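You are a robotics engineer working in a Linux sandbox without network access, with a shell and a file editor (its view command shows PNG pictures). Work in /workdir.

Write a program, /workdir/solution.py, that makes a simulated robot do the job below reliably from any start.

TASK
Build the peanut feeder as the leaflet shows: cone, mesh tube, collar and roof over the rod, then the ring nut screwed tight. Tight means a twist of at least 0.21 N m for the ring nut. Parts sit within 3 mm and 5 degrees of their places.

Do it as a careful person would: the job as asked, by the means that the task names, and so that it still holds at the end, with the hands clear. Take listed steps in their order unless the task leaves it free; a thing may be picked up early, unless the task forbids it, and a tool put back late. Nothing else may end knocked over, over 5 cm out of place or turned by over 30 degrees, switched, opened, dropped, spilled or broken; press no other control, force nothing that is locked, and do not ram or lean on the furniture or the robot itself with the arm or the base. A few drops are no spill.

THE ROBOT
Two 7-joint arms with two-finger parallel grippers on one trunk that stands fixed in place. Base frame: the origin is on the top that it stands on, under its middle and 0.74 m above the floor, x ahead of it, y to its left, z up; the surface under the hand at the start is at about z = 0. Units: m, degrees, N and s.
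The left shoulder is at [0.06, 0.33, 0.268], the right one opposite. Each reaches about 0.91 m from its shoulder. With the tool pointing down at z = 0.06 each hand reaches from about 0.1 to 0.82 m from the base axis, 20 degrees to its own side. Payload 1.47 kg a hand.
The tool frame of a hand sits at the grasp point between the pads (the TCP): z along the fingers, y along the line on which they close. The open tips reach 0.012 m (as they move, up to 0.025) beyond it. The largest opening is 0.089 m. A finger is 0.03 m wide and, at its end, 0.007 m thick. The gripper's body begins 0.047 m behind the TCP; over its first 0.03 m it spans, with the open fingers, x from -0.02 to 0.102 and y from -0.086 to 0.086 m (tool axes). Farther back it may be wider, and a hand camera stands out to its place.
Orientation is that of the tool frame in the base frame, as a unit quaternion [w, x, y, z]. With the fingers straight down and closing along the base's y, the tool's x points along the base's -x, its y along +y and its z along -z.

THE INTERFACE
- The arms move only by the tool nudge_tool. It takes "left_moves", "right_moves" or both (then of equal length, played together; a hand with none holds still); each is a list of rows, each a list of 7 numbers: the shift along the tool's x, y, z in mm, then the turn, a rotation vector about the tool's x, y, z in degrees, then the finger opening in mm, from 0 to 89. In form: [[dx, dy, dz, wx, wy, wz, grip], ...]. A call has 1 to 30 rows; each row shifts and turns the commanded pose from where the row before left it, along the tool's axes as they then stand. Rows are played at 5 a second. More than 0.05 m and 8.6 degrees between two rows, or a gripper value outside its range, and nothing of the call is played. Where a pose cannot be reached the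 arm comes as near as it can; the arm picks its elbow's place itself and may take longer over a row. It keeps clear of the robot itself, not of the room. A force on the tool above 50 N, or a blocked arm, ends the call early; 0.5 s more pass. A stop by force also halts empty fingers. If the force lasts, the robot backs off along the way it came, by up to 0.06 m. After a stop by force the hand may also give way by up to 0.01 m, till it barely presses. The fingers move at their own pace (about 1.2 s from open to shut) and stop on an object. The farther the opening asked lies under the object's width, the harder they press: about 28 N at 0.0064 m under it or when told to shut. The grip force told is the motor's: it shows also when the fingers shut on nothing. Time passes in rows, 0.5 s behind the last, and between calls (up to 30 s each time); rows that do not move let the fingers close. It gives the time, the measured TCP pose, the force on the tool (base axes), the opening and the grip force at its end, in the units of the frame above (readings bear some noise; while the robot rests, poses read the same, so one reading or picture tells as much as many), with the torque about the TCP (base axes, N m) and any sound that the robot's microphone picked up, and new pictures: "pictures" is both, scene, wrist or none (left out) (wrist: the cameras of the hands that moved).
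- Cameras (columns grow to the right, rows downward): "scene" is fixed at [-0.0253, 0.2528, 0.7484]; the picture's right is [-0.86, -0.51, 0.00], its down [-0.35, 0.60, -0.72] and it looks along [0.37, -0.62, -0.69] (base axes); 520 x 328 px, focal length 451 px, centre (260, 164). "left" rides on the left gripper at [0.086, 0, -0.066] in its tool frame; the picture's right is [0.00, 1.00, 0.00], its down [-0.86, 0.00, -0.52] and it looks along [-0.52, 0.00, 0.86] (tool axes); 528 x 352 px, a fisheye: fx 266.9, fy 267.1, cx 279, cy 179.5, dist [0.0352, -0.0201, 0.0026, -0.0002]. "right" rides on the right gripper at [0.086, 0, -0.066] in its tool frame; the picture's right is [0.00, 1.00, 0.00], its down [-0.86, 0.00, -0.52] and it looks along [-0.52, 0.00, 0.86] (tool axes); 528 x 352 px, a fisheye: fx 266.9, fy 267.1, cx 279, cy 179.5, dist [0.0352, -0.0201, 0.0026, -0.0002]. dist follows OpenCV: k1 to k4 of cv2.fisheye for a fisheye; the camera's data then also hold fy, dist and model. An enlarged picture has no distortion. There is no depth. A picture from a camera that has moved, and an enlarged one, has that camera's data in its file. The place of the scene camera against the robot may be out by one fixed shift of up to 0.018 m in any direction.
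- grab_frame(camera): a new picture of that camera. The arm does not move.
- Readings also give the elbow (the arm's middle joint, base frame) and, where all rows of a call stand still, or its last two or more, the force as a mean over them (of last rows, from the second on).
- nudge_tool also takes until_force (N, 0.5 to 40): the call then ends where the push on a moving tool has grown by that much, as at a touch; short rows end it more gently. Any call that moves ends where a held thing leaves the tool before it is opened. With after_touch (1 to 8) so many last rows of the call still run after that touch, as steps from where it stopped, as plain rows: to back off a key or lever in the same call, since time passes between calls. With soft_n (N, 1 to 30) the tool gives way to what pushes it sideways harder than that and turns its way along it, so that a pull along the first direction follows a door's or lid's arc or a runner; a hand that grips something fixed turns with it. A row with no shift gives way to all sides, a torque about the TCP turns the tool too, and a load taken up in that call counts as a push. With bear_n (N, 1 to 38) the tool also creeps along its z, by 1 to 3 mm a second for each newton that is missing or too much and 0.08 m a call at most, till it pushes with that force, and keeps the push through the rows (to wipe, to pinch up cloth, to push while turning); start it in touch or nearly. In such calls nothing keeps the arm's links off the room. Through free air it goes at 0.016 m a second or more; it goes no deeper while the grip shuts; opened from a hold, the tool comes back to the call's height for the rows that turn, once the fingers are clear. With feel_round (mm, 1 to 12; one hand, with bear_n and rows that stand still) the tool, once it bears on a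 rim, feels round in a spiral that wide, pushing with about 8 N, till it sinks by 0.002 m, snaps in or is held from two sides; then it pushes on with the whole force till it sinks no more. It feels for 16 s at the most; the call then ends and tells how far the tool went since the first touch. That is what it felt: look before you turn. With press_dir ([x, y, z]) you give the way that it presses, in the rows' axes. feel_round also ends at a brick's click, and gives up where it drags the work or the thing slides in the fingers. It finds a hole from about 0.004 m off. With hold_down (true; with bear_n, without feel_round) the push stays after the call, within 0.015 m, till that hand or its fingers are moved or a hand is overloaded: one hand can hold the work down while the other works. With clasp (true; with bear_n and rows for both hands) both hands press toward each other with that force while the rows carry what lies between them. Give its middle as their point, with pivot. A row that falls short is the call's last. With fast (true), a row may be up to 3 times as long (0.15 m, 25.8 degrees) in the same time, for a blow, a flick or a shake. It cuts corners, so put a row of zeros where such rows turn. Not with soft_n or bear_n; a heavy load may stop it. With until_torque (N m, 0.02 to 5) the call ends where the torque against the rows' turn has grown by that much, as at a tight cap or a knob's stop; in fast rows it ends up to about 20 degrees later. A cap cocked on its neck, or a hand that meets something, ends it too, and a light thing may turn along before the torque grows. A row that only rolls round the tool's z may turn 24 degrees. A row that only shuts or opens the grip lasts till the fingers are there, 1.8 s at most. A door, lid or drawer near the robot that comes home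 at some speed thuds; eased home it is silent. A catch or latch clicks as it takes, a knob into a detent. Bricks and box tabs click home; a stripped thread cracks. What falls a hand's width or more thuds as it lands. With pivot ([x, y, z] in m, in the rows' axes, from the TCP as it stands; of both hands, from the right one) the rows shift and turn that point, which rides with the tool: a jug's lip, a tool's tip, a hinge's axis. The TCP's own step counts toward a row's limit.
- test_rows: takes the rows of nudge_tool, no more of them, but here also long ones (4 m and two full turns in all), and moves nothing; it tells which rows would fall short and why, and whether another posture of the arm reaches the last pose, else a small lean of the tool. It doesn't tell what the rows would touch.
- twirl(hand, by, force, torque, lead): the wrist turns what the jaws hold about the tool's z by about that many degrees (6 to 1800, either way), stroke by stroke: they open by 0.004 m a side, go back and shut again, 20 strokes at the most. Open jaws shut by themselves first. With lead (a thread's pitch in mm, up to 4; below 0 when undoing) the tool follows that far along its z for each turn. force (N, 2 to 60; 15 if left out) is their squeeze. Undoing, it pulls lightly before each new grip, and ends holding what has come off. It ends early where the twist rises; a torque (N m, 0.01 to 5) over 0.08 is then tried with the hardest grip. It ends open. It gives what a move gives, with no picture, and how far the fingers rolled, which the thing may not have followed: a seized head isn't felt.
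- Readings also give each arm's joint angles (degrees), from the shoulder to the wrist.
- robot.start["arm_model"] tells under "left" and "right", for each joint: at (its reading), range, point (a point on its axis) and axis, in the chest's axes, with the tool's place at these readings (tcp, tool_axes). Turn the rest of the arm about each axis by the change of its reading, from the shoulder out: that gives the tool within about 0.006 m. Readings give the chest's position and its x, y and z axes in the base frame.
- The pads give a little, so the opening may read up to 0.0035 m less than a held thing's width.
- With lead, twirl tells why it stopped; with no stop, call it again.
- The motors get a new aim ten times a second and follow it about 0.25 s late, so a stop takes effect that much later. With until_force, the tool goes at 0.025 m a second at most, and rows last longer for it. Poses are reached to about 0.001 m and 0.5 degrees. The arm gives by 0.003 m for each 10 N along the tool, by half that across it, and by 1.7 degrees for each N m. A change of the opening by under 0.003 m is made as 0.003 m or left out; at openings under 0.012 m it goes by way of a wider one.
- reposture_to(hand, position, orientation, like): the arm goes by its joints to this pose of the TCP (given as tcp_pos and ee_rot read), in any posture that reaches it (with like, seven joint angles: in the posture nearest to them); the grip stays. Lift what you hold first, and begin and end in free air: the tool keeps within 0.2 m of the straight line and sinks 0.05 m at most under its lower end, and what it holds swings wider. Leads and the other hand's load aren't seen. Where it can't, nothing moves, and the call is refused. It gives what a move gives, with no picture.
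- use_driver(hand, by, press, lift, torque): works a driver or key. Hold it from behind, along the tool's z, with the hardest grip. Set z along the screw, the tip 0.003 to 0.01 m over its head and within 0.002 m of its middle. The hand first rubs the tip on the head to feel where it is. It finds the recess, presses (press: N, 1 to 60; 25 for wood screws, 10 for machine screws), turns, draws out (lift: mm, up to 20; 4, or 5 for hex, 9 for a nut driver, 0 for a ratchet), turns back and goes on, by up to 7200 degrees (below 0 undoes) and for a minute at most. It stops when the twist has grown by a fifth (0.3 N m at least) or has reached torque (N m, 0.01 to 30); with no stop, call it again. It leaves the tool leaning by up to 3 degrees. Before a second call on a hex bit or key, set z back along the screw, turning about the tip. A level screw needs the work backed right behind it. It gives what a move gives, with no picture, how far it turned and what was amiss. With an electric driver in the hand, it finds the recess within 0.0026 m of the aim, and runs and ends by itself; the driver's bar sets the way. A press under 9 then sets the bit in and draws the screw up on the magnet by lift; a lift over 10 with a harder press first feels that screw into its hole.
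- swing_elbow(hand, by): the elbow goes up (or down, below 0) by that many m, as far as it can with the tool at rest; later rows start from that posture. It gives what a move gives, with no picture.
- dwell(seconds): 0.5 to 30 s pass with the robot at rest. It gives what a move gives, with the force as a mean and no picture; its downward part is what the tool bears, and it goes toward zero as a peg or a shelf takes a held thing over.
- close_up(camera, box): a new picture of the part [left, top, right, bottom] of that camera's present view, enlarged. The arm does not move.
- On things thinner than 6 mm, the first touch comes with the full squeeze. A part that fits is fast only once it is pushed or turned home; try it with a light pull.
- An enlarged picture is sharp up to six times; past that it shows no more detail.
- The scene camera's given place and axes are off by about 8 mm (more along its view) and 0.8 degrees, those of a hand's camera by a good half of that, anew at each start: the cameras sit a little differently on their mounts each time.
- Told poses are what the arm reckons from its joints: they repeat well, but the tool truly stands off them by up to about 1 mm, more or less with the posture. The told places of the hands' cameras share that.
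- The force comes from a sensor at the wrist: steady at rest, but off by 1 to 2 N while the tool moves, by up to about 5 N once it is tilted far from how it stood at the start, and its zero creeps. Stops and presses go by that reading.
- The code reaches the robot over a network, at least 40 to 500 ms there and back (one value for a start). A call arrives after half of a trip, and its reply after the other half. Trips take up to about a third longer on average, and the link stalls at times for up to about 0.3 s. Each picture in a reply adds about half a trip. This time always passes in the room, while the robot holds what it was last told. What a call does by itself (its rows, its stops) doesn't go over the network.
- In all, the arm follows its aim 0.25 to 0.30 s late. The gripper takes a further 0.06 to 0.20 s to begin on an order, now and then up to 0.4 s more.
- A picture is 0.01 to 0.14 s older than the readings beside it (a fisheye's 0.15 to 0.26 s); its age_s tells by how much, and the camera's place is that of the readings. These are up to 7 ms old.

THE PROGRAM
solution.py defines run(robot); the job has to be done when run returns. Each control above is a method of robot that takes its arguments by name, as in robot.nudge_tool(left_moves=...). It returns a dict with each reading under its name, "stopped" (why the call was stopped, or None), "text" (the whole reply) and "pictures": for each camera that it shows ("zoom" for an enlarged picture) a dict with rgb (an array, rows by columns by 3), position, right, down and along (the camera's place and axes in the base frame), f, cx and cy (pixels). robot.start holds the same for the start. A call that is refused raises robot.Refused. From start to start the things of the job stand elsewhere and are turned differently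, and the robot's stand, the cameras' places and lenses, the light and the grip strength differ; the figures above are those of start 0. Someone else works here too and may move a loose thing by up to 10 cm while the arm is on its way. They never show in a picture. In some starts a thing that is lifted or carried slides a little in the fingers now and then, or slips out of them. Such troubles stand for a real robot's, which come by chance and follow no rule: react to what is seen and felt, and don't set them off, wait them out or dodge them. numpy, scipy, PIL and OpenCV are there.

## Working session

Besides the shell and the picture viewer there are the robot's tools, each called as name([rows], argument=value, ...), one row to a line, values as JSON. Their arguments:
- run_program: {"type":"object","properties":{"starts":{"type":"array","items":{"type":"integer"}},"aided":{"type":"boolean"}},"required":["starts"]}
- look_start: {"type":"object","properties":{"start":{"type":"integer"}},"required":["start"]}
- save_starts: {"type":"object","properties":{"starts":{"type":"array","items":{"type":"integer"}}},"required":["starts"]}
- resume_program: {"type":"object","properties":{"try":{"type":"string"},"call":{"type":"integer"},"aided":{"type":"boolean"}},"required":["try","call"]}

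Start 0 reads:
time: 0.0
left_tcp_pos: [0.4628, -0.0115, 0.2647]
left_ee_rot: [0.0, 0.0, 1.0, 0.0]
left_contact_force: [0.0, 0.0, 0.0]
left_ft_torque: [0.0, 0.0, 0.0]
left_grip_width: 0.0888
left_finger_force: 0.0
left_joint angles: [25.6, 10.4, 16.2, 98.6, -3.0, 71.4, -137.6]
left_elbow: [0.1462, 0.273, 0.5471]
right_tcp_pos: [0.4378, -0.4682, 0.2877]
right_ee_rot: [0.0, 0.0, 1.0, 0.0]
right_contact_force: [0.0, 0.0, 0.0]
right_ft_torque: [0.0, 0.0, 0.0]
right_grip_width: 0.0888
right_finger_force: 0.1
right_joint angles: [-71.9, -21.7, 44.5, 122.0, 15.6, 74.5, 146.2]
right_elbow: [0.072, -0.2489, 0.554]
chest position: [0.0, 0.0001, 0.2679]
chest axes: [[1.0, 0.0, 0.0], [0.0, 1.0, 0.0], [0.0, 0.0, 1.0]]
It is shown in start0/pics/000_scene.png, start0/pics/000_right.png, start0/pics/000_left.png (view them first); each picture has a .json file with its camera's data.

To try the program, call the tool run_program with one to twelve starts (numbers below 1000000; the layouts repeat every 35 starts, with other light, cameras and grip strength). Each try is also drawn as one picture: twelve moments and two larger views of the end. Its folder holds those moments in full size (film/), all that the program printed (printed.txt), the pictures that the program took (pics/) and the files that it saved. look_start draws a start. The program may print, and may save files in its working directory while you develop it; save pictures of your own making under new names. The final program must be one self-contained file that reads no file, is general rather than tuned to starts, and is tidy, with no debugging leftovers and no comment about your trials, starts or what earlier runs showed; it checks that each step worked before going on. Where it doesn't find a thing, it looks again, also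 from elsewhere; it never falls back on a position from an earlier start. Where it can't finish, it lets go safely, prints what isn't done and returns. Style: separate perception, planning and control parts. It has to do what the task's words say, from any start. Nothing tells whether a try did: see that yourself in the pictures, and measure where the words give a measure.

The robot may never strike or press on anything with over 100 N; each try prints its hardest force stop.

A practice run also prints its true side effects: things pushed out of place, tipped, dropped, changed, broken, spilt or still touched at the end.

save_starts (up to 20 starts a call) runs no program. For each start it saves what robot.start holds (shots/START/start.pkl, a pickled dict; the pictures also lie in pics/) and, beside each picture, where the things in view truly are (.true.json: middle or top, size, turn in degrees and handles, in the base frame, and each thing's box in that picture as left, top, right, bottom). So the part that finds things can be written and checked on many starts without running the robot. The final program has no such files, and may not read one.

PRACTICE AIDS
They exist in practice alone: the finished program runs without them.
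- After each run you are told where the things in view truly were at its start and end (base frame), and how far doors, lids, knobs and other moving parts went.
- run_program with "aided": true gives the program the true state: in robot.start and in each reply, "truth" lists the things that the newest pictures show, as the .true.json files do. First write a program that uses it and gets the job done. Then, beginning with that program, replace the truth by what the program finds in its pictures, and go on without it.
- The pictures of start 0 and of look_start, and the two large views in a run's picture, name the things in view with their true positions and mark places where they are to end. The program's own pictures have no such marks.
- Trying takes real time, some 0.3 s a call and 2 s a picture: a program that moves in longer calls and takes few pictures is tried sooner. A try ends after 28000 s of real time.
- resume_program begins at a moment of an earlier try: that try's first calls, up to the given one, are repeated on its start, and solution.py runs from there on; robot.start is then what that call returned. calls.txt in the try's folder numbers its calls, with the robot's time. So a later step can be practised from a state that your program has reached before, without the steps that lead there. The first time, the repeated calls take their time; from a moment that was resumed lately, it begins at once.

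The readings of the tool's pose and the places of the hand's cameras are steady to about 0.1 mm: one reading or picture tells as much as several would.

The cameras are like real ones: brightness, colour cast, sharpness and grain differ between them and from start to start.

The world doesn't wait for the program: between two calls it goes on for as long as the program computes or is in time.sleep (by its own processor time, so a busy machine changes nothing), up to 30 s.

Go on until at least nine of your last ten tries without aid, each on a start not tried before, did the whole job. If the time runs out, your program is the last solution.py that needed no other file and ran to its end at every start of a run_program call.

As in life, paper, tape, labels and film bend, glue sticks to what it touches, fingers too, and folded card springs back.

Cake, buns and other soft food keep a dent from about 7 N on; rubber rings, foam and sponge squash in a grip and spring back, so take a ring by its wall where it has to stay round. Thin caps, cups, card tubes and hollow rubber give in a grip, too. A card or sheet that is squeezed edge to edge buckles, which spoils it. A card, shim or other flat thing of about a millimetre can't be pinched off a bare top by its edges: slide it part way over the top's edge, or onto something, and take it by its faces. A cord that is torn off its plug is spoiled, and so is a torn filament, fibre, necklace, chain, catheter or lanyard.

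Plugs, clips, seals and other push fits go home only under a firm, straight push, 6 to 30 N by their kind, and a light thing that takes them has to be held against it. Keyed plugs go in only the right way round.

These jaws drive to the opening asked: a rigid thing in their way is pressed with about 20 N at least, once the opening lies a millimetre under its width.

```bash
cd /workdir; ls -laR . | head -50; cat start0/pics/*.json; nproc; free -g; python3 -c "import sys,cv2,numpy,scipy;print(sys.version,cv2.__version__,numpy.__version__,scipy.__version__)"
```

```text
.:
total 16
drwxr-xr-x  4 agent agent 4096 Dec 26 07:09 .
drwxr-xr-x 22 root  root  4096 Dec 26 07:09 ..
drwxr-xr-x  2 agent agent 4096 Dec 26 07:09 pics
drwxr-xr-x  3 agent agent 4096 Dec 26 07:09 start0

./pics:
total 8
drwxr-xr-x 2 agent agent 4096 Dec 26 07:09 .
drwxr-xr-x 4 agent agent 4096 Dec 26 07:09 ..

./start0:
total 12
drwxr-xr-x 3 agent agent 4096 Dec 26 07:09 .
drwxr-xr-x 4 agent agent 4096 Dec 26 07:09 ..
drwxr-xr-x 2 agent agent 4096 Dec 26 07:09 pics

./start0/pics:
total 780
drwxr-xr-x 2 agent agent   4096 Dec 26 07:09 .
drwxr-xr-x 3 agent agent   4096 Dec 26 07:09 ..
-rw-r--r-- 1 agent agent    274 Jan  1  1970 000_left.json
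-rw-r--r-- 1 agent agent 236543 Jan  1  1970 000_left.png
-rw-r--r-- 1 agent agent    274 Jan  1  1970 000_right.json
-rw-r--r-- 1 agent agent 268670 Jan  1  1970 000_right.png
-rw-r--r-- 1 agent agent    200 Jan  1  1970 000_scene.json
-rw-r--r-- 1 agent agent 266877 Jan  1  1970 000_scene.png
{"position": [0.3762, -0.0111, 0.331], "right": [0.0008, 1.0, -0.0005], "down": [0.8553, -0.0005, 0.5183], "along": [0.5183, -0.0009, -0.8553], "f": 266.9, "cx": 279.0, "cy": 179.5, "fy": 267.1, "dist": [0.0352, -0.0201, 0.0026, -0.0002], "model": "fisheye", "age_s": 0.188}{"position": [0.3515, -0.4676, 0.3541], "right": [0.0003, 1.0, -0.0007], "down": [0.8553, 0.0001, 0.5183], "along": [0.5183, -0.0007, -0.8553], "f": 266.9, "cx": 279.0, "cy": 179.5, "fy": 267.1, "dist": [0.0352, -0.0201, 0.0026, -0.0002], "model": "fisheye", "age_s": 0.202}{"position": [-0.0253, 0.2528, 0.7484], "right": [-0.8616, -0.5076, 0.0], "down": [-0.3526, 0.5985, -0.7194], "along": [0.3652, -0.6198, -0.6946], "f": 450.6, "cx": 260.0, "cy": 164.0, "age_s": 0.097}2
               total        used        free      shared  buff/cache   available
Mem:               3           0           3           0           0           3
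Swap:              0           0           0
3.13.15 (main, Aug  5 2026, 12:25:43) [GCC 15.3.0] 4.12.0 2.3.5 1.16.1
```

View /workdir/start0/pics/000_scene.png

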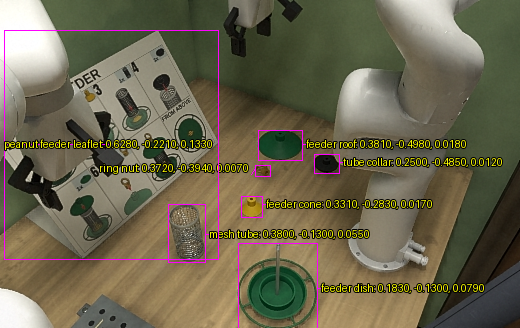

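View /workdir/start0/pics/000_right.png

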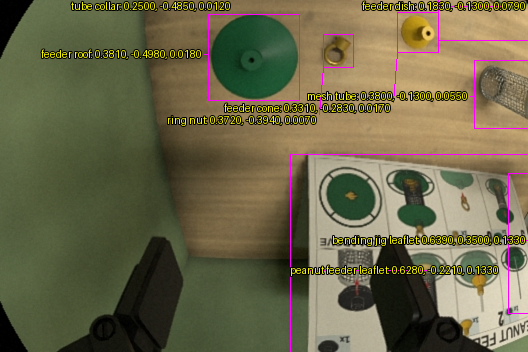

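View /workdir/start0/pics/000_left.png

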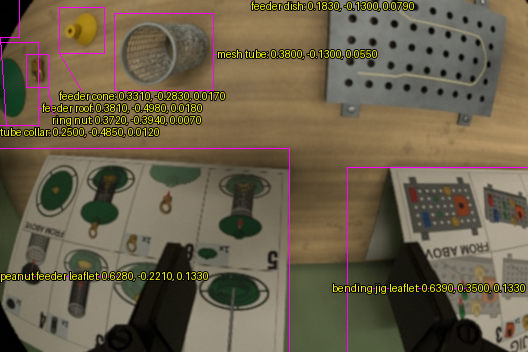

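save_starts(starts=[0,1,2,3,4,5,6,7,8,9,10,11,12,13,14,15,16,17,18,19])

```text
shots/0: start.pkl, pics/000_scene.true.json, pics/000_right.true.json, pics/000_left.true.json
shots/1: start.pkl, pics/000_scene.true.json, pics/000_right.true.json, pics/000_left.true.json
shots/2: start.pkl, pics/000_scene.true.json, pics/000_right.true.json, pics/000_left.true.json
shots/3: start.pkl, pics/000_scene.true.json, pics/000_right.true.json, pics/000_left.true.json
shots/4: start.pkl, pics/000_scene.true.json, pics/000_right.true.json, pics/000_left.true.json
shots/5: start.pkl, pics/000_scene.true.json, pics/000_right.true.json, pics/000_left.true.json
shots/6: start.pkl, pics/000_scene.true.json, pics/000_right.true.json, pics/000_left.true.json
shots/7: start.pkl, pics/000_scene.true.json, pics/000_right.true.json, pics/000_left.true.json
shots/8: start.pkl, pics/000_scene.true.json, pics/000_right.true.json, pics/000_left.true.json
shots/9: start.pkl, pics/000_scene.true.json, pics/000_right.true.json, pics/000_left.true.json
shots/10: start.pkl, pics/000_scene.true.json, pics/000_right.true.json, pics/000_left.true.json
shots/11: start.pkl, pics/000_scene.true.json, pics/000_right.true.json, pics/000_left.true.json
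shots/12: start.pkl, pics/000_scene.true.json, pics/000_right.true.json, pics/000_left.true.json
shots/13: start.pkl, pics/000_scene.true.json, pics/000_right.true.json, pics/000_left.true.json
shots/14: start.pkl, pics/000_scene.true.json, pics/000_right.true.json, pics/000_left.true.json
shots/15: start.pkl, pics/000_scene.true.json, pics/000_right.true.json, pics/000_left.true.json
shots/16: start.pkl, pics/000_scene.true.json, pics/000_right.true.json, pics/000_left.true.json
shots/17: start.pkl, pics/000_scene.true.json, pics/000_right.true.json, pics/000_left.true.json
shots/18: start.pkl, pics/000_scene.true.json, pics/000_right.true.json, pics/000_left.true.json
shots/19: start.pkl, pics/000_scene.true.json, pics/000_right.true.json, pics/000_left.true.json
```

```bash
cd /workdir; ls -R shots/0 shots/1; cat shots/0/pics/*scene*.true.json; python3 -c "
import pickle,pprint
d=pickle.load(open('shots/0/start.pkl','rb'))
for k,v in d.items():
    if k=='pictures':
        for c,p in v.items(): print(c,{a:(b if a!='rgb' else b.shape) for a,b in p.items()})
    else: print(k,repr(v))
"
```

```text
shots/0:
pics
start.pkl

shots/0/pics:
000_left.json
000_left.png
000_left.true.json
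000_right.json
000_right.png
000_right.true.json
000_scene.json
000_scene.png
000_scene.true.json

shots/1:
pics
start.pkl

shots/1/pics:
000_left.json
000_left.png
000_left.true.json
000_right.json
000_right.png
000_right.true.json
000_scene.json
000_scene.png
000_scene.true.json
{"time_s": 0.0, "things": [{"name": "feeder dish", "centre": [0.183, -0.13, 0.079], "size": [0.145, 0.145, 0.158], "yaw": 11.0, "tilt": 0, "foot_top_z": [0.0, 0.158], "box": [238, 243, 317, 328]}, {"name": "feeder cone", "centre": [0.331, -0.283, 0.017], "size": [0.046, 0.046, 0.033], "yaw": 124.0, "tilt": 0, "foot_top_z": [0.0, 0.033], "box": [241, 196, 262, 217]}, {"name": "mesh tube", "centre": [0.38, -0.13, 0.055], "size": [0.056, 0.056, 0.11], "yaw": 133.0, "tilt": 0, "foot_top_z": [0.0, 0.11], "box": [168, 204, 205, 262]}, {"name": "tube collar", "centre": [0.25, -0.485, 0.012], "size": [0.058, 0.058, 0.024], "yaw": 93.0, "tilt": 0, "foot_top_z": [0.0, 0.024], "box": [314, 154, 339, 173]}, {"name": "feeder roof", "centre": [0.381, -0.498, 0.018], "size": [0.112, 0.112, 0.036], "yaw": -177.0, "tilt": 0, "foot_top_z": [0.0, 0.036], "box": [258, 130, 302, 160]}, {"name": "ring nut", "centre": [0.372, -0.394, 0.007], "size": [0.032, 0.018, 0.04], "yaw": 63.0, "tilt": 104, "foot_top_z": [-0.007, 0.02], "box": [255, 165, 270, 176]}, {"name": "peanut feeder leaflet", "centre": [0.628, -0.221, 0.133], "size": [0.42, 0.193, 0.265], "yaw": -95.0, "tilt": 0, "foot_top_z": [0.0, 0.265], "box": [4, 30, 218, 259]}, {"name": "bending jig leaflet", "centre": [0.639, 0.35, 0.133], "size": [0.42, 0.193, 0.265], "yaw": -90.0, "tilt": 0, "foot_top_z": [0.0, 0.265]}]}stopped None
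text 'time: 0.0\nleft_tcp_pos: [0.4628, -0.0115, 0.2647]\nleft_ee_rot: [0.0, 0.0, 1.0, 0.0]\nleft_contact_force: [0.0, 0.0, 0.0]\nleft_ft_torque: [0.0, 0.0, 0.0]\nleft_grip_width: 0.0888\nleft_finger_force: 0.0\nleft_joint angles: [25.6, 10.4, 16.2, 98.6, -3.0, 71.4, -137.6]\nleft_elbow: [0.1462, 0.273, 0.5471]\nright_tcp_pos: [0.4378, -0.4682, 0.2877]\nright_ee_rot: [0.0, 0.0, 1.0, 0.0]\nright_contact_force: [0.0, 0.0, 0.0]\nright_ft_torque: [0.0, 0.0, 0.0]\nright_grip_width: 0.0888\nright_finger_force: 0.1\nright_joint angles: [-71.9, -21.7, 44.5, 122.0, 15.6, 74.5, 146.2]\nright_elbow: [0.072, -0.2489, 0.554]\nchest position: [0.0, 0.0001, 0.2679]\nchest axes: [[1.0, 0.0, 0.0], [0.0, 1.0, 0.0], [0.0, 0.0, 1.0]]'
time 0.0
left_tcp_pos [0.4628, -0.0115, 0.2647]
left_ee_rot [0.0, 0.0, 1.0, 0.0]
left_contact_force [0.0, 0.0, 0.0]
left_ft_torque [0.0, 0.0, 0.0]
left_grip_width 0.0888
left_finger_force 0.0
left_joint angles [25.6, 10.4, 16.2, 98.6, -3.0, 71.4, -137.6]
left_elbow [0.1462, 0.273, 0.5471]
right_tcp_pos [0.4378, -0.4682, 0.2877]
right_ee_rot [0.0, 0.0, 1.0, 0.0]
right_contact_force [0.0, 0.0, 0.0]
right_ft_torque [0.0, 0.0, 0.0]
right_grip_width 0.0888
right_finger_force 0.1
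right_joint angles [-71.9, -21.7, 44.5, 122.0, 15.6, 74.5, 146.2]
right_elbow [0.072, -0.2489, 0.554]
chest position [0.0, 0.0001, 0.2679]
chest axes [[1.0, 0.0, 0.0], [0.0, 1.0, 0.0], [0.0, 0.0, 1.0]]
scene {'position': array([-0.0253,  0.2528,  0.7484]), 'right': array([-0.8616, -0.5076,  0.    ]), 'down': array([-0.3526,  0.5985, -0.7194]), 'along': array([ 0.3652, -0.6198, -0.6946]), 'f': 450.6, 'cx': 260.0, 'cy': 164.0, 'age_s': 0.097, 'rgb': (328, 520, 3)}
right {'position': array([ 0.3515, -0.4676,  0.3541]), 'right': array([ 3.e-04,  1.e+00, -7.e-04]), 'down': array([8.553e-01, 1.000e-04, 5.183e-01]), 'along': array([ 5.183e-01, -7.000e-04, -8.553e-01]), 'f': 266.9, 'cx': 279.0, 'cy': 179.5, 'fy': 267.1, 'dist': array([ 0.0352, -0.0201,  0.0026, -0.0002]), 'model': 'fisheye', 'age_s': 0.202, 'rgb': (352, 528, 3)}
left {'position': array([ 0.3762, -0.0111,  0.331 ]), 'right': array([ 8.e-04,  1.e+00, -5.e-04]), 'down': array([ 8.553e-01, -5.000e-04,  5.183e-01]), 'along': array([ 0.5183, -0.0009, -0.8553]), 'f': 266.9, 'cx': 279.0, 'cy': 179.5, 'fy': 267.1, 'dist': array([ 0.0352, -0.0201,  0.0026, -0.0002]), 'model': 'fisheye', 'age_s': 0.188, 'rgb': (352, 528, 3)}
arm_model {'left': {'at': [25.56, 10.37, 16.17, 98.62, -3.03, 71.41, -137.57], 'range': [[-175.0, 175.0], [-116.0, 118.0], [-175.0, 175.0], [-3.0, 181.0], [-175.0, 175.0], [-95.0, 178.0], [-175.0, 175.0]], 'point': [[0.06, 0.33, 0.0], [0.06, 0.33, 0.0], [0.1076, 0.3072, 0.2882], [0.146, 0.2726, 0.2792], [0.4065, 0.0399, 0.2435], [0.4065, 0.0399, 0.2435], [0.4626, -0.0114, 0.1465]], 'axis': [[0.0, 0.0, -1.0], [0.4315, 0.9021, 0.0], [-0.1624, 0.0777, -0.9837], [0.6616, 0.7482, -0.0501], [-0.6995, 0.6398, 0.3184], [0.6749, 0.7379, 0.0], [-0.0003, 0.0002, 1.0]], 'slides': [False, False, False, False, False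, False, False], 'tcp': [0.4627, -0.0114, -0.0033], 'tool_axes': [[-1.0, 0.0003, -0.0003], [0.0003, 1.0, -0.0002], [0.0003, -0.0002, -1.0]]}, 'right': {'at': [-71.86, -21.74, 44.47, 121.96, 15.62, 74.46, 146.21], 'range': [[-175.0, 175.0], [-116.0, 118.0], [-175.0, 175.0], [-3.0, 181.0], [-175.0, 175.0], [-95.0, 178.0], [-175.0, 175.0]], 'point': [[0.06, -0.33, 0.0], [0.06, -0.33, 0.0], [0.0262, -0.2269, 0.2722], [0.072, -0.2485, 0.2861], [0.3745, -0.4257, 0.2664], [0.3745, -0.4257, 0.2664], [0.4377, -0.468, 0.1694]], 'axis': [[0.0, 0.0, 1.0], [0.9503, 0.3113, 0.0], [-0.1153, 0.3519, 0.9289], [0.4756, 0.8405, -0.2594], [0.8009, -0.5357, -0.2675], [0.556, 0.8312, -0.0001], [0.0003, -0.0003, -1.0]], 'slides': [False, False, False, False, False, False, False], 'tcp': [0.4378, -0.4681, 0.0196], 'tool_axes': [[-1.0, -0.0002, -0.0003], [-0.0002, 1.0, -0.0003], [0.0003, -0.0003, -1.0]]}}
```

save_starts(starts=[20,21,22,23,24,25,26,27,28,29,30,31,32,33,34])

```text
shots/20: start.pkl, pics/000_scene.true.json, pics/000_right.true.json, pics/000_left.true.json
shots/21: start.pkl, pics/000_scene.true.json, pics/000_right.true.json, pics/000_left.true.json
shots/22: start.pkl, pics/000_scene.true.json, pics/000_right.true.json, pics/000_left.true.json
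shots/23: start.pkl, pics/000_scene.true.json, pics/000_right.true.json, pics/000_left.true.json
shots/24: start.pkl, pics/000_scene.true.json, pics/000_right.true.json, pics/000_left.true.json
shots/25: start.pkl, pics/000_scene.true.json, pics/000_right.true.json, pics/000_left.true.json
shots/26: start.pkl, pics/000_scene.true.json, pics/000_right.true.json, pics/000_left.true.json
shots/27: start.pkl, pics/000_scene.true.json, pics/000_right.true.json, pics/000_left.true.json
shots/28: start.pkl, pics/000_scene.true.json, pics/000_right.true.json, pics/000_left.true.json
shots/29: start.pkl, pics/000_scene.true.json, pics/000_right.true.json, pics/000_left.true.json
shots/30: start.pkl, pics/000_scene.true.json, pics/000_right.true.json, pics/000_left.true.json
shots/31: start.pkl, pics/000_scene.true.json, pics/000_right.true.json, pics/000_left.true.json
shots/32: start.pkl, pics/000_scene.true.json, pics/000_right.true.json, pics/000_left.true.json
shots/33: start.pkl, pics/000_scene.true.json, pics/000_right.true.json, pics/000_left.true.json
shots/34: start.pkl, pics/000_scene.true.json, pics/000_right.true.json, pics/000_left.true.json
```

```bash
cd /workdir; mkdir -p dev; cat > dev/tab.py <<'E'
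import json,glob,pickle
import numpy as np
for s in range(35):
    T={}
    for c in ['scene','left','right']:
        for t in json.load(open(f'shots/{s}/pics/000_{c}.true.json'))['things']:
            T.setdefault(t['name'],t)
    d=pickle.load(open(f'shots/{s}/start.pkl','rb'))
    o=f'{s:2d} '
    for n in ['feeder dish','feeder cone','mesh tube','tube collar','feeder roof','ring nut','peanut feeder leaflet']:
        t=T.get(n)
        o+= (n.split()[-1][:4]+' %.3f %.3f'%tuple(t['centre'][:2])+' | ') if t else n+' NONE | '
    print(o, T['ring nut']['yaw'],T['ring nut']['tilt'],T['peanut feeder leaflet']['yaw'])
    print('     ',d['left_tcp_pos'],d['right_tcp_pos'],d['pictures']['scene']['position'],[ (n,t['size'],t['tilt']) for n,t in T.items()] if s<1 else [(n,t['centre'][:2]) for n,t in T.items() if n not in ['feeder dish','feeder cone','mesh tube','tube collar','feeder roof','ring nut','peanut feeder leaflet']])
E
python3 dev/tab.py
```

```text
 0 dish 0.183 -0.130 | cone 0.331 -0.283 | tube 0.380 -0.130 | coll 0.250 -0.485 | roof 0.381 -0.498 | nut 0.372 -0.394 | leaf 0.628 -0.221 |  63.0 104 -95.0
      [0.4628, -0.0115, 0.2647] [0.4378, -0.4682, 0.2877] [-0.0253  0.2528  0.7484] [('feeder dish', [0.145, 0.145, 0.158], 0), ('feeder cone', [0.046, 0.046, 0.033], 0), ('mesh tube', [0.056, 0.056, 0.11], 0), ('tube collar', [0.058, 0.058, 0.024], 0), ('feeder roof', [0.112, 0.112, 0.036], 0), ('ring nut', [0.032, 0.018, 0.04], 104), ('peanut feeder leaflet', [0.42, 0.193, 0.265], 0), ('bending jig leaflet', [0.42, 0.193, 0.265], 0)]
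 1 dish 0.298 -0.292 | cone 0.292 -0.075 | tube 0.142 -0.151 | coll 0.073 -0.434 | roof 0.469 -0.511 | nut 0.443 -0.356 | leaf 0.629 -0.206 |  -176.0 104 -94.0
      [0.3849, -0.0721, 0.3457] [0.4133, -0.489, 0.3153] [-0.2035  0.3106  0.6074] []Traceback (most recent call last):
  File "/workdir/dev/tab.py", line 13, in <module>
    print(o, T['ring nut']['yaw'],T['ring nut']['tilt'],T['peanut feeder leaflet']['yaw'])
                                                        ~^^^^^^^^^^^^^^^^^^^^^^^^^
KeyError: 'peanut feeder leaflet'
```

```bash
cd /workdir; cat > dev/tab.py <<'E'
import json,glob,pickle
import numpy as np
N=['feeder dish','feeder cone','mesh tube','tube collar','feeder roof','ring nut','peanut feeder leaflet']
for s in range(35):
    T={}
    for c in ['scene','left','right']:
        for t in json.load(open(f'shots/{s}/pics/000_{c}.true.json'))['things']:
            T.setdefault(t['name'],t)
    d=pickle.load(open(f'shots/{s}/start.pkl','rb'))
    o=f'{s:2d} '
    for n in N:
        t=T.get(n)
        o+= (n.split()[-1][:4]+' %.3f %.3f'%tuple(t['centre'][:2])+'|') if t else n[-7:]+' NONE|'
    print(o, T.get('ring nut',{}).get('yaw'),T.get('ring nut',{}).get('tilt'),T.get(N[-1],{}).get('yaw'))
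    print('     ',d['left_tcp_pos'],d['right_tcp_pos'],d['pictures']['scene']['position'],[(n,t['centre'][:2]) for n,t in T.items() if n not in N], {tuple(T[n]['size']) for n in N[:5] if n in T}-{(0.145, 0.145, 0.158),(0.046, 0.046, 0.033),(0.056, 0.056, 0.11),(0.058, 0.058, 0.024),(0.112, 0.112, 0.036)} or '',T['feeder dish']['foot_top_z'])
E
python3 dev/tab.py
cat > dev/mont.py <<'E'
import sys,cv2,numpy as np
def mont(files,out,cols,scale=1.0,labels=None):
    ims=[cv2.imread(f) if isinstance(f,str) else f for f in files]
    ims=[cv2.resize(i,None,fx=scale,fy=scale,interpolation=cv2.INTER_AREA if scale<1 else cv2.INTER_CUBIC) for i in ims]
    h=max(i.shape[0] for i in ims);w=max(i.shape[1] for i in ims)
    rows=(len(ims)+cols-1)//cols
    M=np.zeros((rows*h,cols*w,3),np.uint8)
    for k,i in enumerate(ims):
        i=i.copy()
        cv2.putText(i,str(labels[k] if labels else k),(4,16),0,.55,(0,255,255),1,cv2.LINE_AA)
        M[k//cols*h:k//cols*h+i.shape[0],k%cols*w:k%cols*w+i.shape[1]]=i
    cv2.imwrite(out,M)
if __name__=='__main__':
    mont(sys.argv[4:],sys.argv[1],int(sys.argv[2]),float(sys.argv[3]),[f.split('/')[-1][:-4] for f in sys.argv[4:]])
E
python3 -c "
import sys;sys.path.insert(0,'dev')
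from mont import mont
for a in (0,12,24):
    r=list(range(a,min(a+12,35)))
    mont([f'shots/{s}/pics/000_scene.png' for s in r],f'dev/m{a}.png',3,1,r)
"
```

```text
 0 dish 0.183 -0.130|cone 0.331 -0.283|tube 0.380 -0.130|coll 0.250 -0.485|roof 0.381 -0.498|nut 0.372 -0.394|leaf 0.628 -0.221| 63.0 104 -95.0
      [0.4628, -0.0115, 0.2647] [0.4378, -0.4682, 0.2877] [-0.0253  0.2528  0.7484] [('bending jig leaflet', [0.639, 0.35])]  [0.0, 0.158]
 1 dish 0.298 -0.292|cone 0.292 -0.075|tube 0.142 -0.151|coll 0.073 -0.434|roof 0.469 -0.511|nut 0.443 -0.356|leaf 0.629 -0.206| -176.0 104 -94.0
      [0.3849, -0.0721, 0.3457] [0.4133, -0.489, 0.3153] [-0.2035  0.3106  0.6074] []  [0.0, 0.158]
 2 dish 0.409 -0.332|cone 0.297 -0.199|tube 0.206 -0.047|coll 0.217 -0.297|roof 0.439 -0.589|nut 0.253 -0.564|leaflet NONE| -139.0 104 None
      [0.3859, -0.0672, 0.3371] [0.1528, -0.6087, 0.3274] [-0.0314  0.1128  0.8435] []  [0.0, 0.158]
 3 dish 0.183 -0.182|cone 0.383 -0.266|tube 0.342 -0.173|coll 0.342 -0.579|roof 0.423 -0.398|nut 0.253 -0.571|leaf 0.635 -0.188| 8.0 104 -92.0
      [0.4628, -0.0061, 0.3166] [0.3479, -0.4516, 0.3516] [-0.2351  0.2362  0.6426] []  [0.0, 0.158]
 4 dish 0.329 -0.457|cone 0.436 -0.278|tube 0.307 -0.207|coll 0.197 -0.447|roof 0.227 -0.604|nut 0.369 -0.575|leaf 0.597 -0.314| 72.0 104 -90.0
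      [0.4911, -0.0295, 0.3015] [0.0663, -0.6237, 0.261] [-0.097   0.4561  1.0024] [('bending jig leaflet', [0.589, 0.25])]  [0.0, 0.158]
 5 dish 0.400 -0.401|cone 0.250 -0.169|tube 0.417 -0.234|coll 0.423 -0.606|roof 0.196 -0.392|nut 0.286 -0.668|leaf 0.640 -0.291| -117.0 104 -89.0
      [0.3876, -0.0568, 0.284] [0.0661, -0.6236, 0.3523] [0.0234 0.1009 0.8162] [('bending jig leaflet', [0.639, 0.25])]  [0.0, 0.158]
 6 dish 0.299 -0.196|cone 0.359 -0.058|tube 0.082 -0.092|coll 0.198 -0.455|roof 0.363 -0.453|nut 0.298 -0.321|leaf 0.585 -0.191| -93.0 104 -89.0
      [0.5204, -0.0114, 0.2807] [0.2665, -0.3785, 0.2496] [0.0231 0.281  0.8303] []  [0.0, 0.158]
 7 dish 0.295 -0.325|cone 0.244 -0.120|tube 0.451 -0.135|coll 0.139 -0.492|roof 0.332 -0.603|nut 0.179 -0.405|leaf 0.521 -0.420| -168.0 104 -90.0
      [0.3861, -0.066, 0.2937] [0.0666, -0.624, 0.3522] [-0.2629  0.3759  0.8544] [('bending jig leaflet', [0.539, 0.25])]  [0.0, 0.158]
 8 dish 0.382 -0.354|cone 0.133 -0.081|tube 0.340 -0.163|coll 0.193 -0.516|roof 0.353 -0.584|nut 0.454 -0.707|leaf 0.609 -0.320| 50.0 104 -88.0
      [0.4613, -0.0379, 0.2225] [0.1526, -0.6086, 0.3517] [0.0135 0.2465 0.6329] [('bending jig leaflet', [0.639, 0.25])]  [0.0, 0.158]
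 9 dish 0.256 -0.100|cone 0.406 -0.020|tube 0.447 -0.138|coll 0.177 -0.309|roof 0.350 -0.325|nut 0.468 -0.242|leaf 0.609 -0.173| 2.0 104 -91.0
      [0.3864, -0.0607, 0.321] [0.402, -0.423, 0.3526] [-0.001   0.2515  0.739 ] []  [0.0, 0.158]
10 dish 0.391 -0.220|cone 0.220 -0.138|tube 0.426 -0.077|coll 0.241 -0.304|roof 0.379 -0.396|nut 0.241 -0.497|leaf 0.625 -0.251| 9.0 104 -91.0
      [0.4601, -0.0459, 0.2225] [0.4, -0.501, 0.2917] [0.1586 0.1351 0.7571] []  [0.0, 0.158]
11 dish 0.400 -0.228|cone 0.183 0.042|tube 0.220 -0.061|coll 0.242 -0.207|roof 0.395 -0.448|nut 0.234 -0.376|leaf 0.619 -0.110| -88.0 104 -91.0
      [0.4539, -0.0897, 0.2601] [0.3495, -0.4306, 0.3523] [-0.0868 -0.0348  0.7671] []  [0.0, 0.158]
12 dish 0.295 -0.160|cone 0.534 0.125|tube 0.222 -0.002|coll 0.241 -0.404|roof 0.373 -0.375|nut 0.223 -0.316|leaf 0.564 -0.159| -114.0 104 -87.0
      [0.4629, -0.0123, 0.3187] [0.3386, -0.4345, 0.3241] [-0.0649  0.2617  0.8784] []  [0.0, 0.158]
13 dish 0.358 -0.472|cone 0.245 -0.217|tube 0.374 -0.264|coll 0.193 -0.299|roof 0.155 -0.506|nut 0.230 -0.615|leaf 0.584 -0.310| 110.0 104 -86.0
      [0.4621, -0.0178, 0.3072] [0.1527, -0.6089, 0.283] [-0.2542  0.5281  0.8858] [('bending jig leaflet', [0.589, 0.3])]  [0.0, 0.158]
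14 dish 0.423 -0.560|cone 0.339 -0.069|tube 0.213 -0.197|coll 0.326 -0.234|roof 0.208 -0.325|nut 0.415 -0.287|leaf 0.617 -0.224| 43.0 104 -89.0
      [0.4602, -0.0471, 0.2221] [0.3881, -0.413, 0.2979] [-0.08    0.2425  0.6747] []  [0.0, 0.158]
15 dish 0.247 -0.356|cone 0.426 -0.446|tube 0.308 -0.198|coll 0.391 -0.704|roof 0.287 -0.564|nut 0.169 -0.531|leaf 0.589 -0.400| 65.0 104 -90.0
      [0.4559, -0.0813, 0.2682] [0.0661, -0.6236, 0.2755] [ 0.0717 -0.6632  0.9506] [('bending jig leaflet', [0.589, 0.2])]  [0.0, 0.158]
16 dish 0.361 -0.350|cone 0.208 -0.279|tube 0.427 -0.115|coll 0.183 -0.390|roof 0.508 -0.508|nut 0.282 -0.537|leaf 0.606 -0.193| 116.0 104 -94.0
      [0.4617, -0.0303, 0.2839] [0.3463, -0.5022, 0.2983] [0.0153 0.2209 0.645 ] []  [0.0, 0.158]
17 dish 0.220 -0.362|cone 0.159 -0.213|tube 0.420 -0.259|coll 0.322 -0.192|roof 0.440 -0.547|nut 0.419 -0.331|leaf 0.585 -0.214| -176.0 104 -89.0
      [0.3854, -0.0686, 0.3502] [0.3629, -0.4634, 0.3184] [-0.1013  0.2512  0.6169] []  [0.0, 0.158]
18 dish 0.396 -0.231|cone 0.212 -0.390|tube 0.181 -0.093|coll 0.249 -0.534|roof 0.435 -0.534|nut 0.383 -0.370|leaf 0.618 -0.366| 40.0 104 -88.0
      [0.3884, -0.0469, 0.3068] [0.1529, -0.6081, 0.3097] [-0.1934  0.2058  0.6203] []  [0.0, 0.158]
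19 dish 0.432 -0.309|cone 0.382 -0.177|tube 0.258 -0.226|coll 0.144 -0.419|roof 0.334 -0.483|nut 0.177 -0.269|leaf 0.632 -0.302| -163.0 104 -86.0
      [0.3902, -0.0319, 0.3027] [0.4138, -0.4894, 0.267] [0.0532 0.2034 0.7325] []  [0.0, 0.158]
20 dish 0.376 -0.474|cone 0.231 -0.235|tube 0.392 -0.299|coll 0.365 -0.674|roof 0.159 -0.480|nut 0.441 -0.607|leaf 0.605 -0.264| -110.0 104 -88.0
      [0.4628, -0.0023, 0.3499] [0.0666, -0.6238, 0.3038] [0.054  0.2253 0.8372] [('bending jig leaflet', [0.639, 0.2])]  [0.0, 0.158]
21 dish 0.233 -0.273|cone 0.294 -0.085|tube 0.395 -0.129|coll 0.171 -0.090|roof 0.447 -0.394|nut 0.450 -0.252|leaf 0.640 -0.133| 31.0 104 -90.0
      [0.4629, -0.0036, 0.3209] [0.2936, -0.4428, 0.2856] [ 0.1112 -0.2961  0.9853] []  [0.0, 0.158]
22 dish 0.188 -0.229|cone 0.146 0.026|tube 0.230 -0.018|coll 0.420 -0.115|roof 0.386 -0.282|nut 0.165 -0.382|leaf 0.599 -0.050| -149.0 104 -90.0
      [0.4625, -0.0076, 0.2959] [0.2788, -0.3698, 0.2623] [-0.0347 -0.0197  1.3235] []  [0.0, 0.158]
23 dish 0.228 -0.303|cone 0.444 -0.003|tube 0.413 -0.153|coll 0.074 -0.495|roof 0.386 -0.544|nut 0.261 -0.526|leaf 0.595 -0.259| -20.0 104 -89.0
      [0.4625, -0.0225, 0.3008] [0.3794, -0.5163, 0.2953] [-0.1419  0.3036  0.6544] [('bending jig leaflet', [0.589, 0.35])]  [0.0, 0.158]
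24 dish 0.221 -0.071|cone 0.482 -0.175|tube 0.392 -0.170|coll 0.311 -0.463|roof 0.268 -0.241|nut 0.385 -0.292|leaf 0.639 -0.121| 50.0 104 -90.0
      [0.4602, -0.0501, 0.222] [0.3204, -0.4306, 0.2794] [-0.0801  0.2171  0.7989] []  [0.0, 0.158]
25 dish 0.349 -0.166|cone 0.422 -0.020|tube 0.499 -0.209|coll 0.253 -0.322|roof 0.184 -0.496|nut 0.433 -0.428|leaf 0.645 -0.241| -47.0 104 -91.0
      [0.4542, -0.0871, 0.2775] [0.3872, -0.4181, 0.3137] [ 0.0953 -0.1883  0.9799] []  [0.0, 0.158]
26 dish 0.172 -0.139|cone 0.372 -0.265|tube 0.454 -0.137|coll 0.240 -0.304|roof 0.354 -0.597|nut 0.483 -0.498|leaf 0.640 -0.280| -171.0 104 -89.0
      [0.4559, -0.0794, 0.2515] [0.3441, -0.4263, 0.3525] [-0.0121  0.2575  0.6815] []  [0.0, 0.158]
27 dish 0.277 -0.544|cone 0.054 -0.421|tube 0.286 -0.285|coll 0.214 -0.400|roof 0.057 -0.547|nut 0.398 -0.750|leaf 0.507 -0.395| -11.0 104 -84.0
      [0.4616, -0.0356, 0.2223] [0.068, -0.7299, 0.3003] [ 0.0125 -0.6946  1.0448] [('bending jig leaflet', [0.539, 0.15]), ('brass roller', [0.35, 0.286]), ('bending pin', [0.215, 0.258])]  [0.0, 0.158]
28 dish 0.405 -0.405|cone 0.212 -0.223|tube 0.393 -0.262|coll 0.271 -0.660|roof 0.386 -0.581|nut 0.233 -0.587|leaf 0.636 -0.336| 66.0 104 -89.0
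      [0.3888, -0.0497, 0.3187] [0.066, -0.6236, 0.323] [ 0.151  -0.3074  0.9621] []  [0.0, 0.158]
29 dish 0.433 -0.102|cone 0.214 0.003|tube 0.473 0.037|coll 0.218 -0.108|roof 0.335 -0.314|nut 0.205 -0.309|leaf 0.638 -0.144| -150.0 104 -91.0
      [0.3862, 0.0645, 0.3443] [0.4587, -0.4062, 0.3122] [ 0.1425 -0.1564  0.9074] []  [0.0, 0.158]
30 dish 0.313 -0.396|cone 0.188 -0.181|tube 0.367 -0.247|coll 0.172 -0.413|roof 0.280 -0.583|nut 0.168 -0.515|leaf 0.539 -0.300| -178.0 104 -90.0
      [0.4597, -0.0529, 0.2226] [0.1527, -0.6087, 0.3517] [-0.1866  0.3354  0.9904] [('bending jig leaflet', [0.539, 0.3])]  [0.0, 0.158]
31 dish 0.384 -0.411|cone 0.190 -0.357|tube 0.346 -0.178|coll 0.213 -0.566|roof 0.482 -0.583|nut 0.263 -0.269|leaf 0.598 -0.276| 137.0 104 -86.0
      [0.4603, -0.0466, 0.2512] [0.0662, -0.6238, 0.3013] [-0.1051  0.1735  0.6485] [('bending jig leaflet', [0.639, 0.25])]  [0.0, 0.158]
32 dish 0.424 -0.365|cone 0.445 -0.172|tube 0.252 -0.286|coll 0.303 -0.635|roof 0.178 -0.478|nut 0.483 -0.603|leaflet NONE| 99.0 104 None
      [0.3893, -0.0413, 0.3278] [0.066, -0.6237, 0.2944] [-0.2856  0.4987  0.7617] []  [0.0, 0.158]
33 dish 0.411 -0.341|cone 0.257 -0.108|tube 0.432 -0.193|coll 0.205 -0.374|roof 0.355 -0.522|nut 0.221 -0.467|leaf 0.631 -0.305| -10.0 104 -87.0
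      [0.3853, -0.0695, 0.3281] [0.2934, -0.4386, 0.3123] [0.1036 0.0697 0.7517] []  [0.0, 0.158]
34 dish 0.243 -0.356|cone 0.269 -0.147|tube 0.093 -0.161|coll 0.367 -0.515|roof 0.243 -0.553|nut 0.433 -0.598|leaf 0.568 -0.221| 119.0 104 -94.0
      [0.4568, -0.0725, 0.222] [0.3615, -0.3929, 0.3204] [-0.1581  0.2819  0.6922] []  [0.0, 0.158]
```

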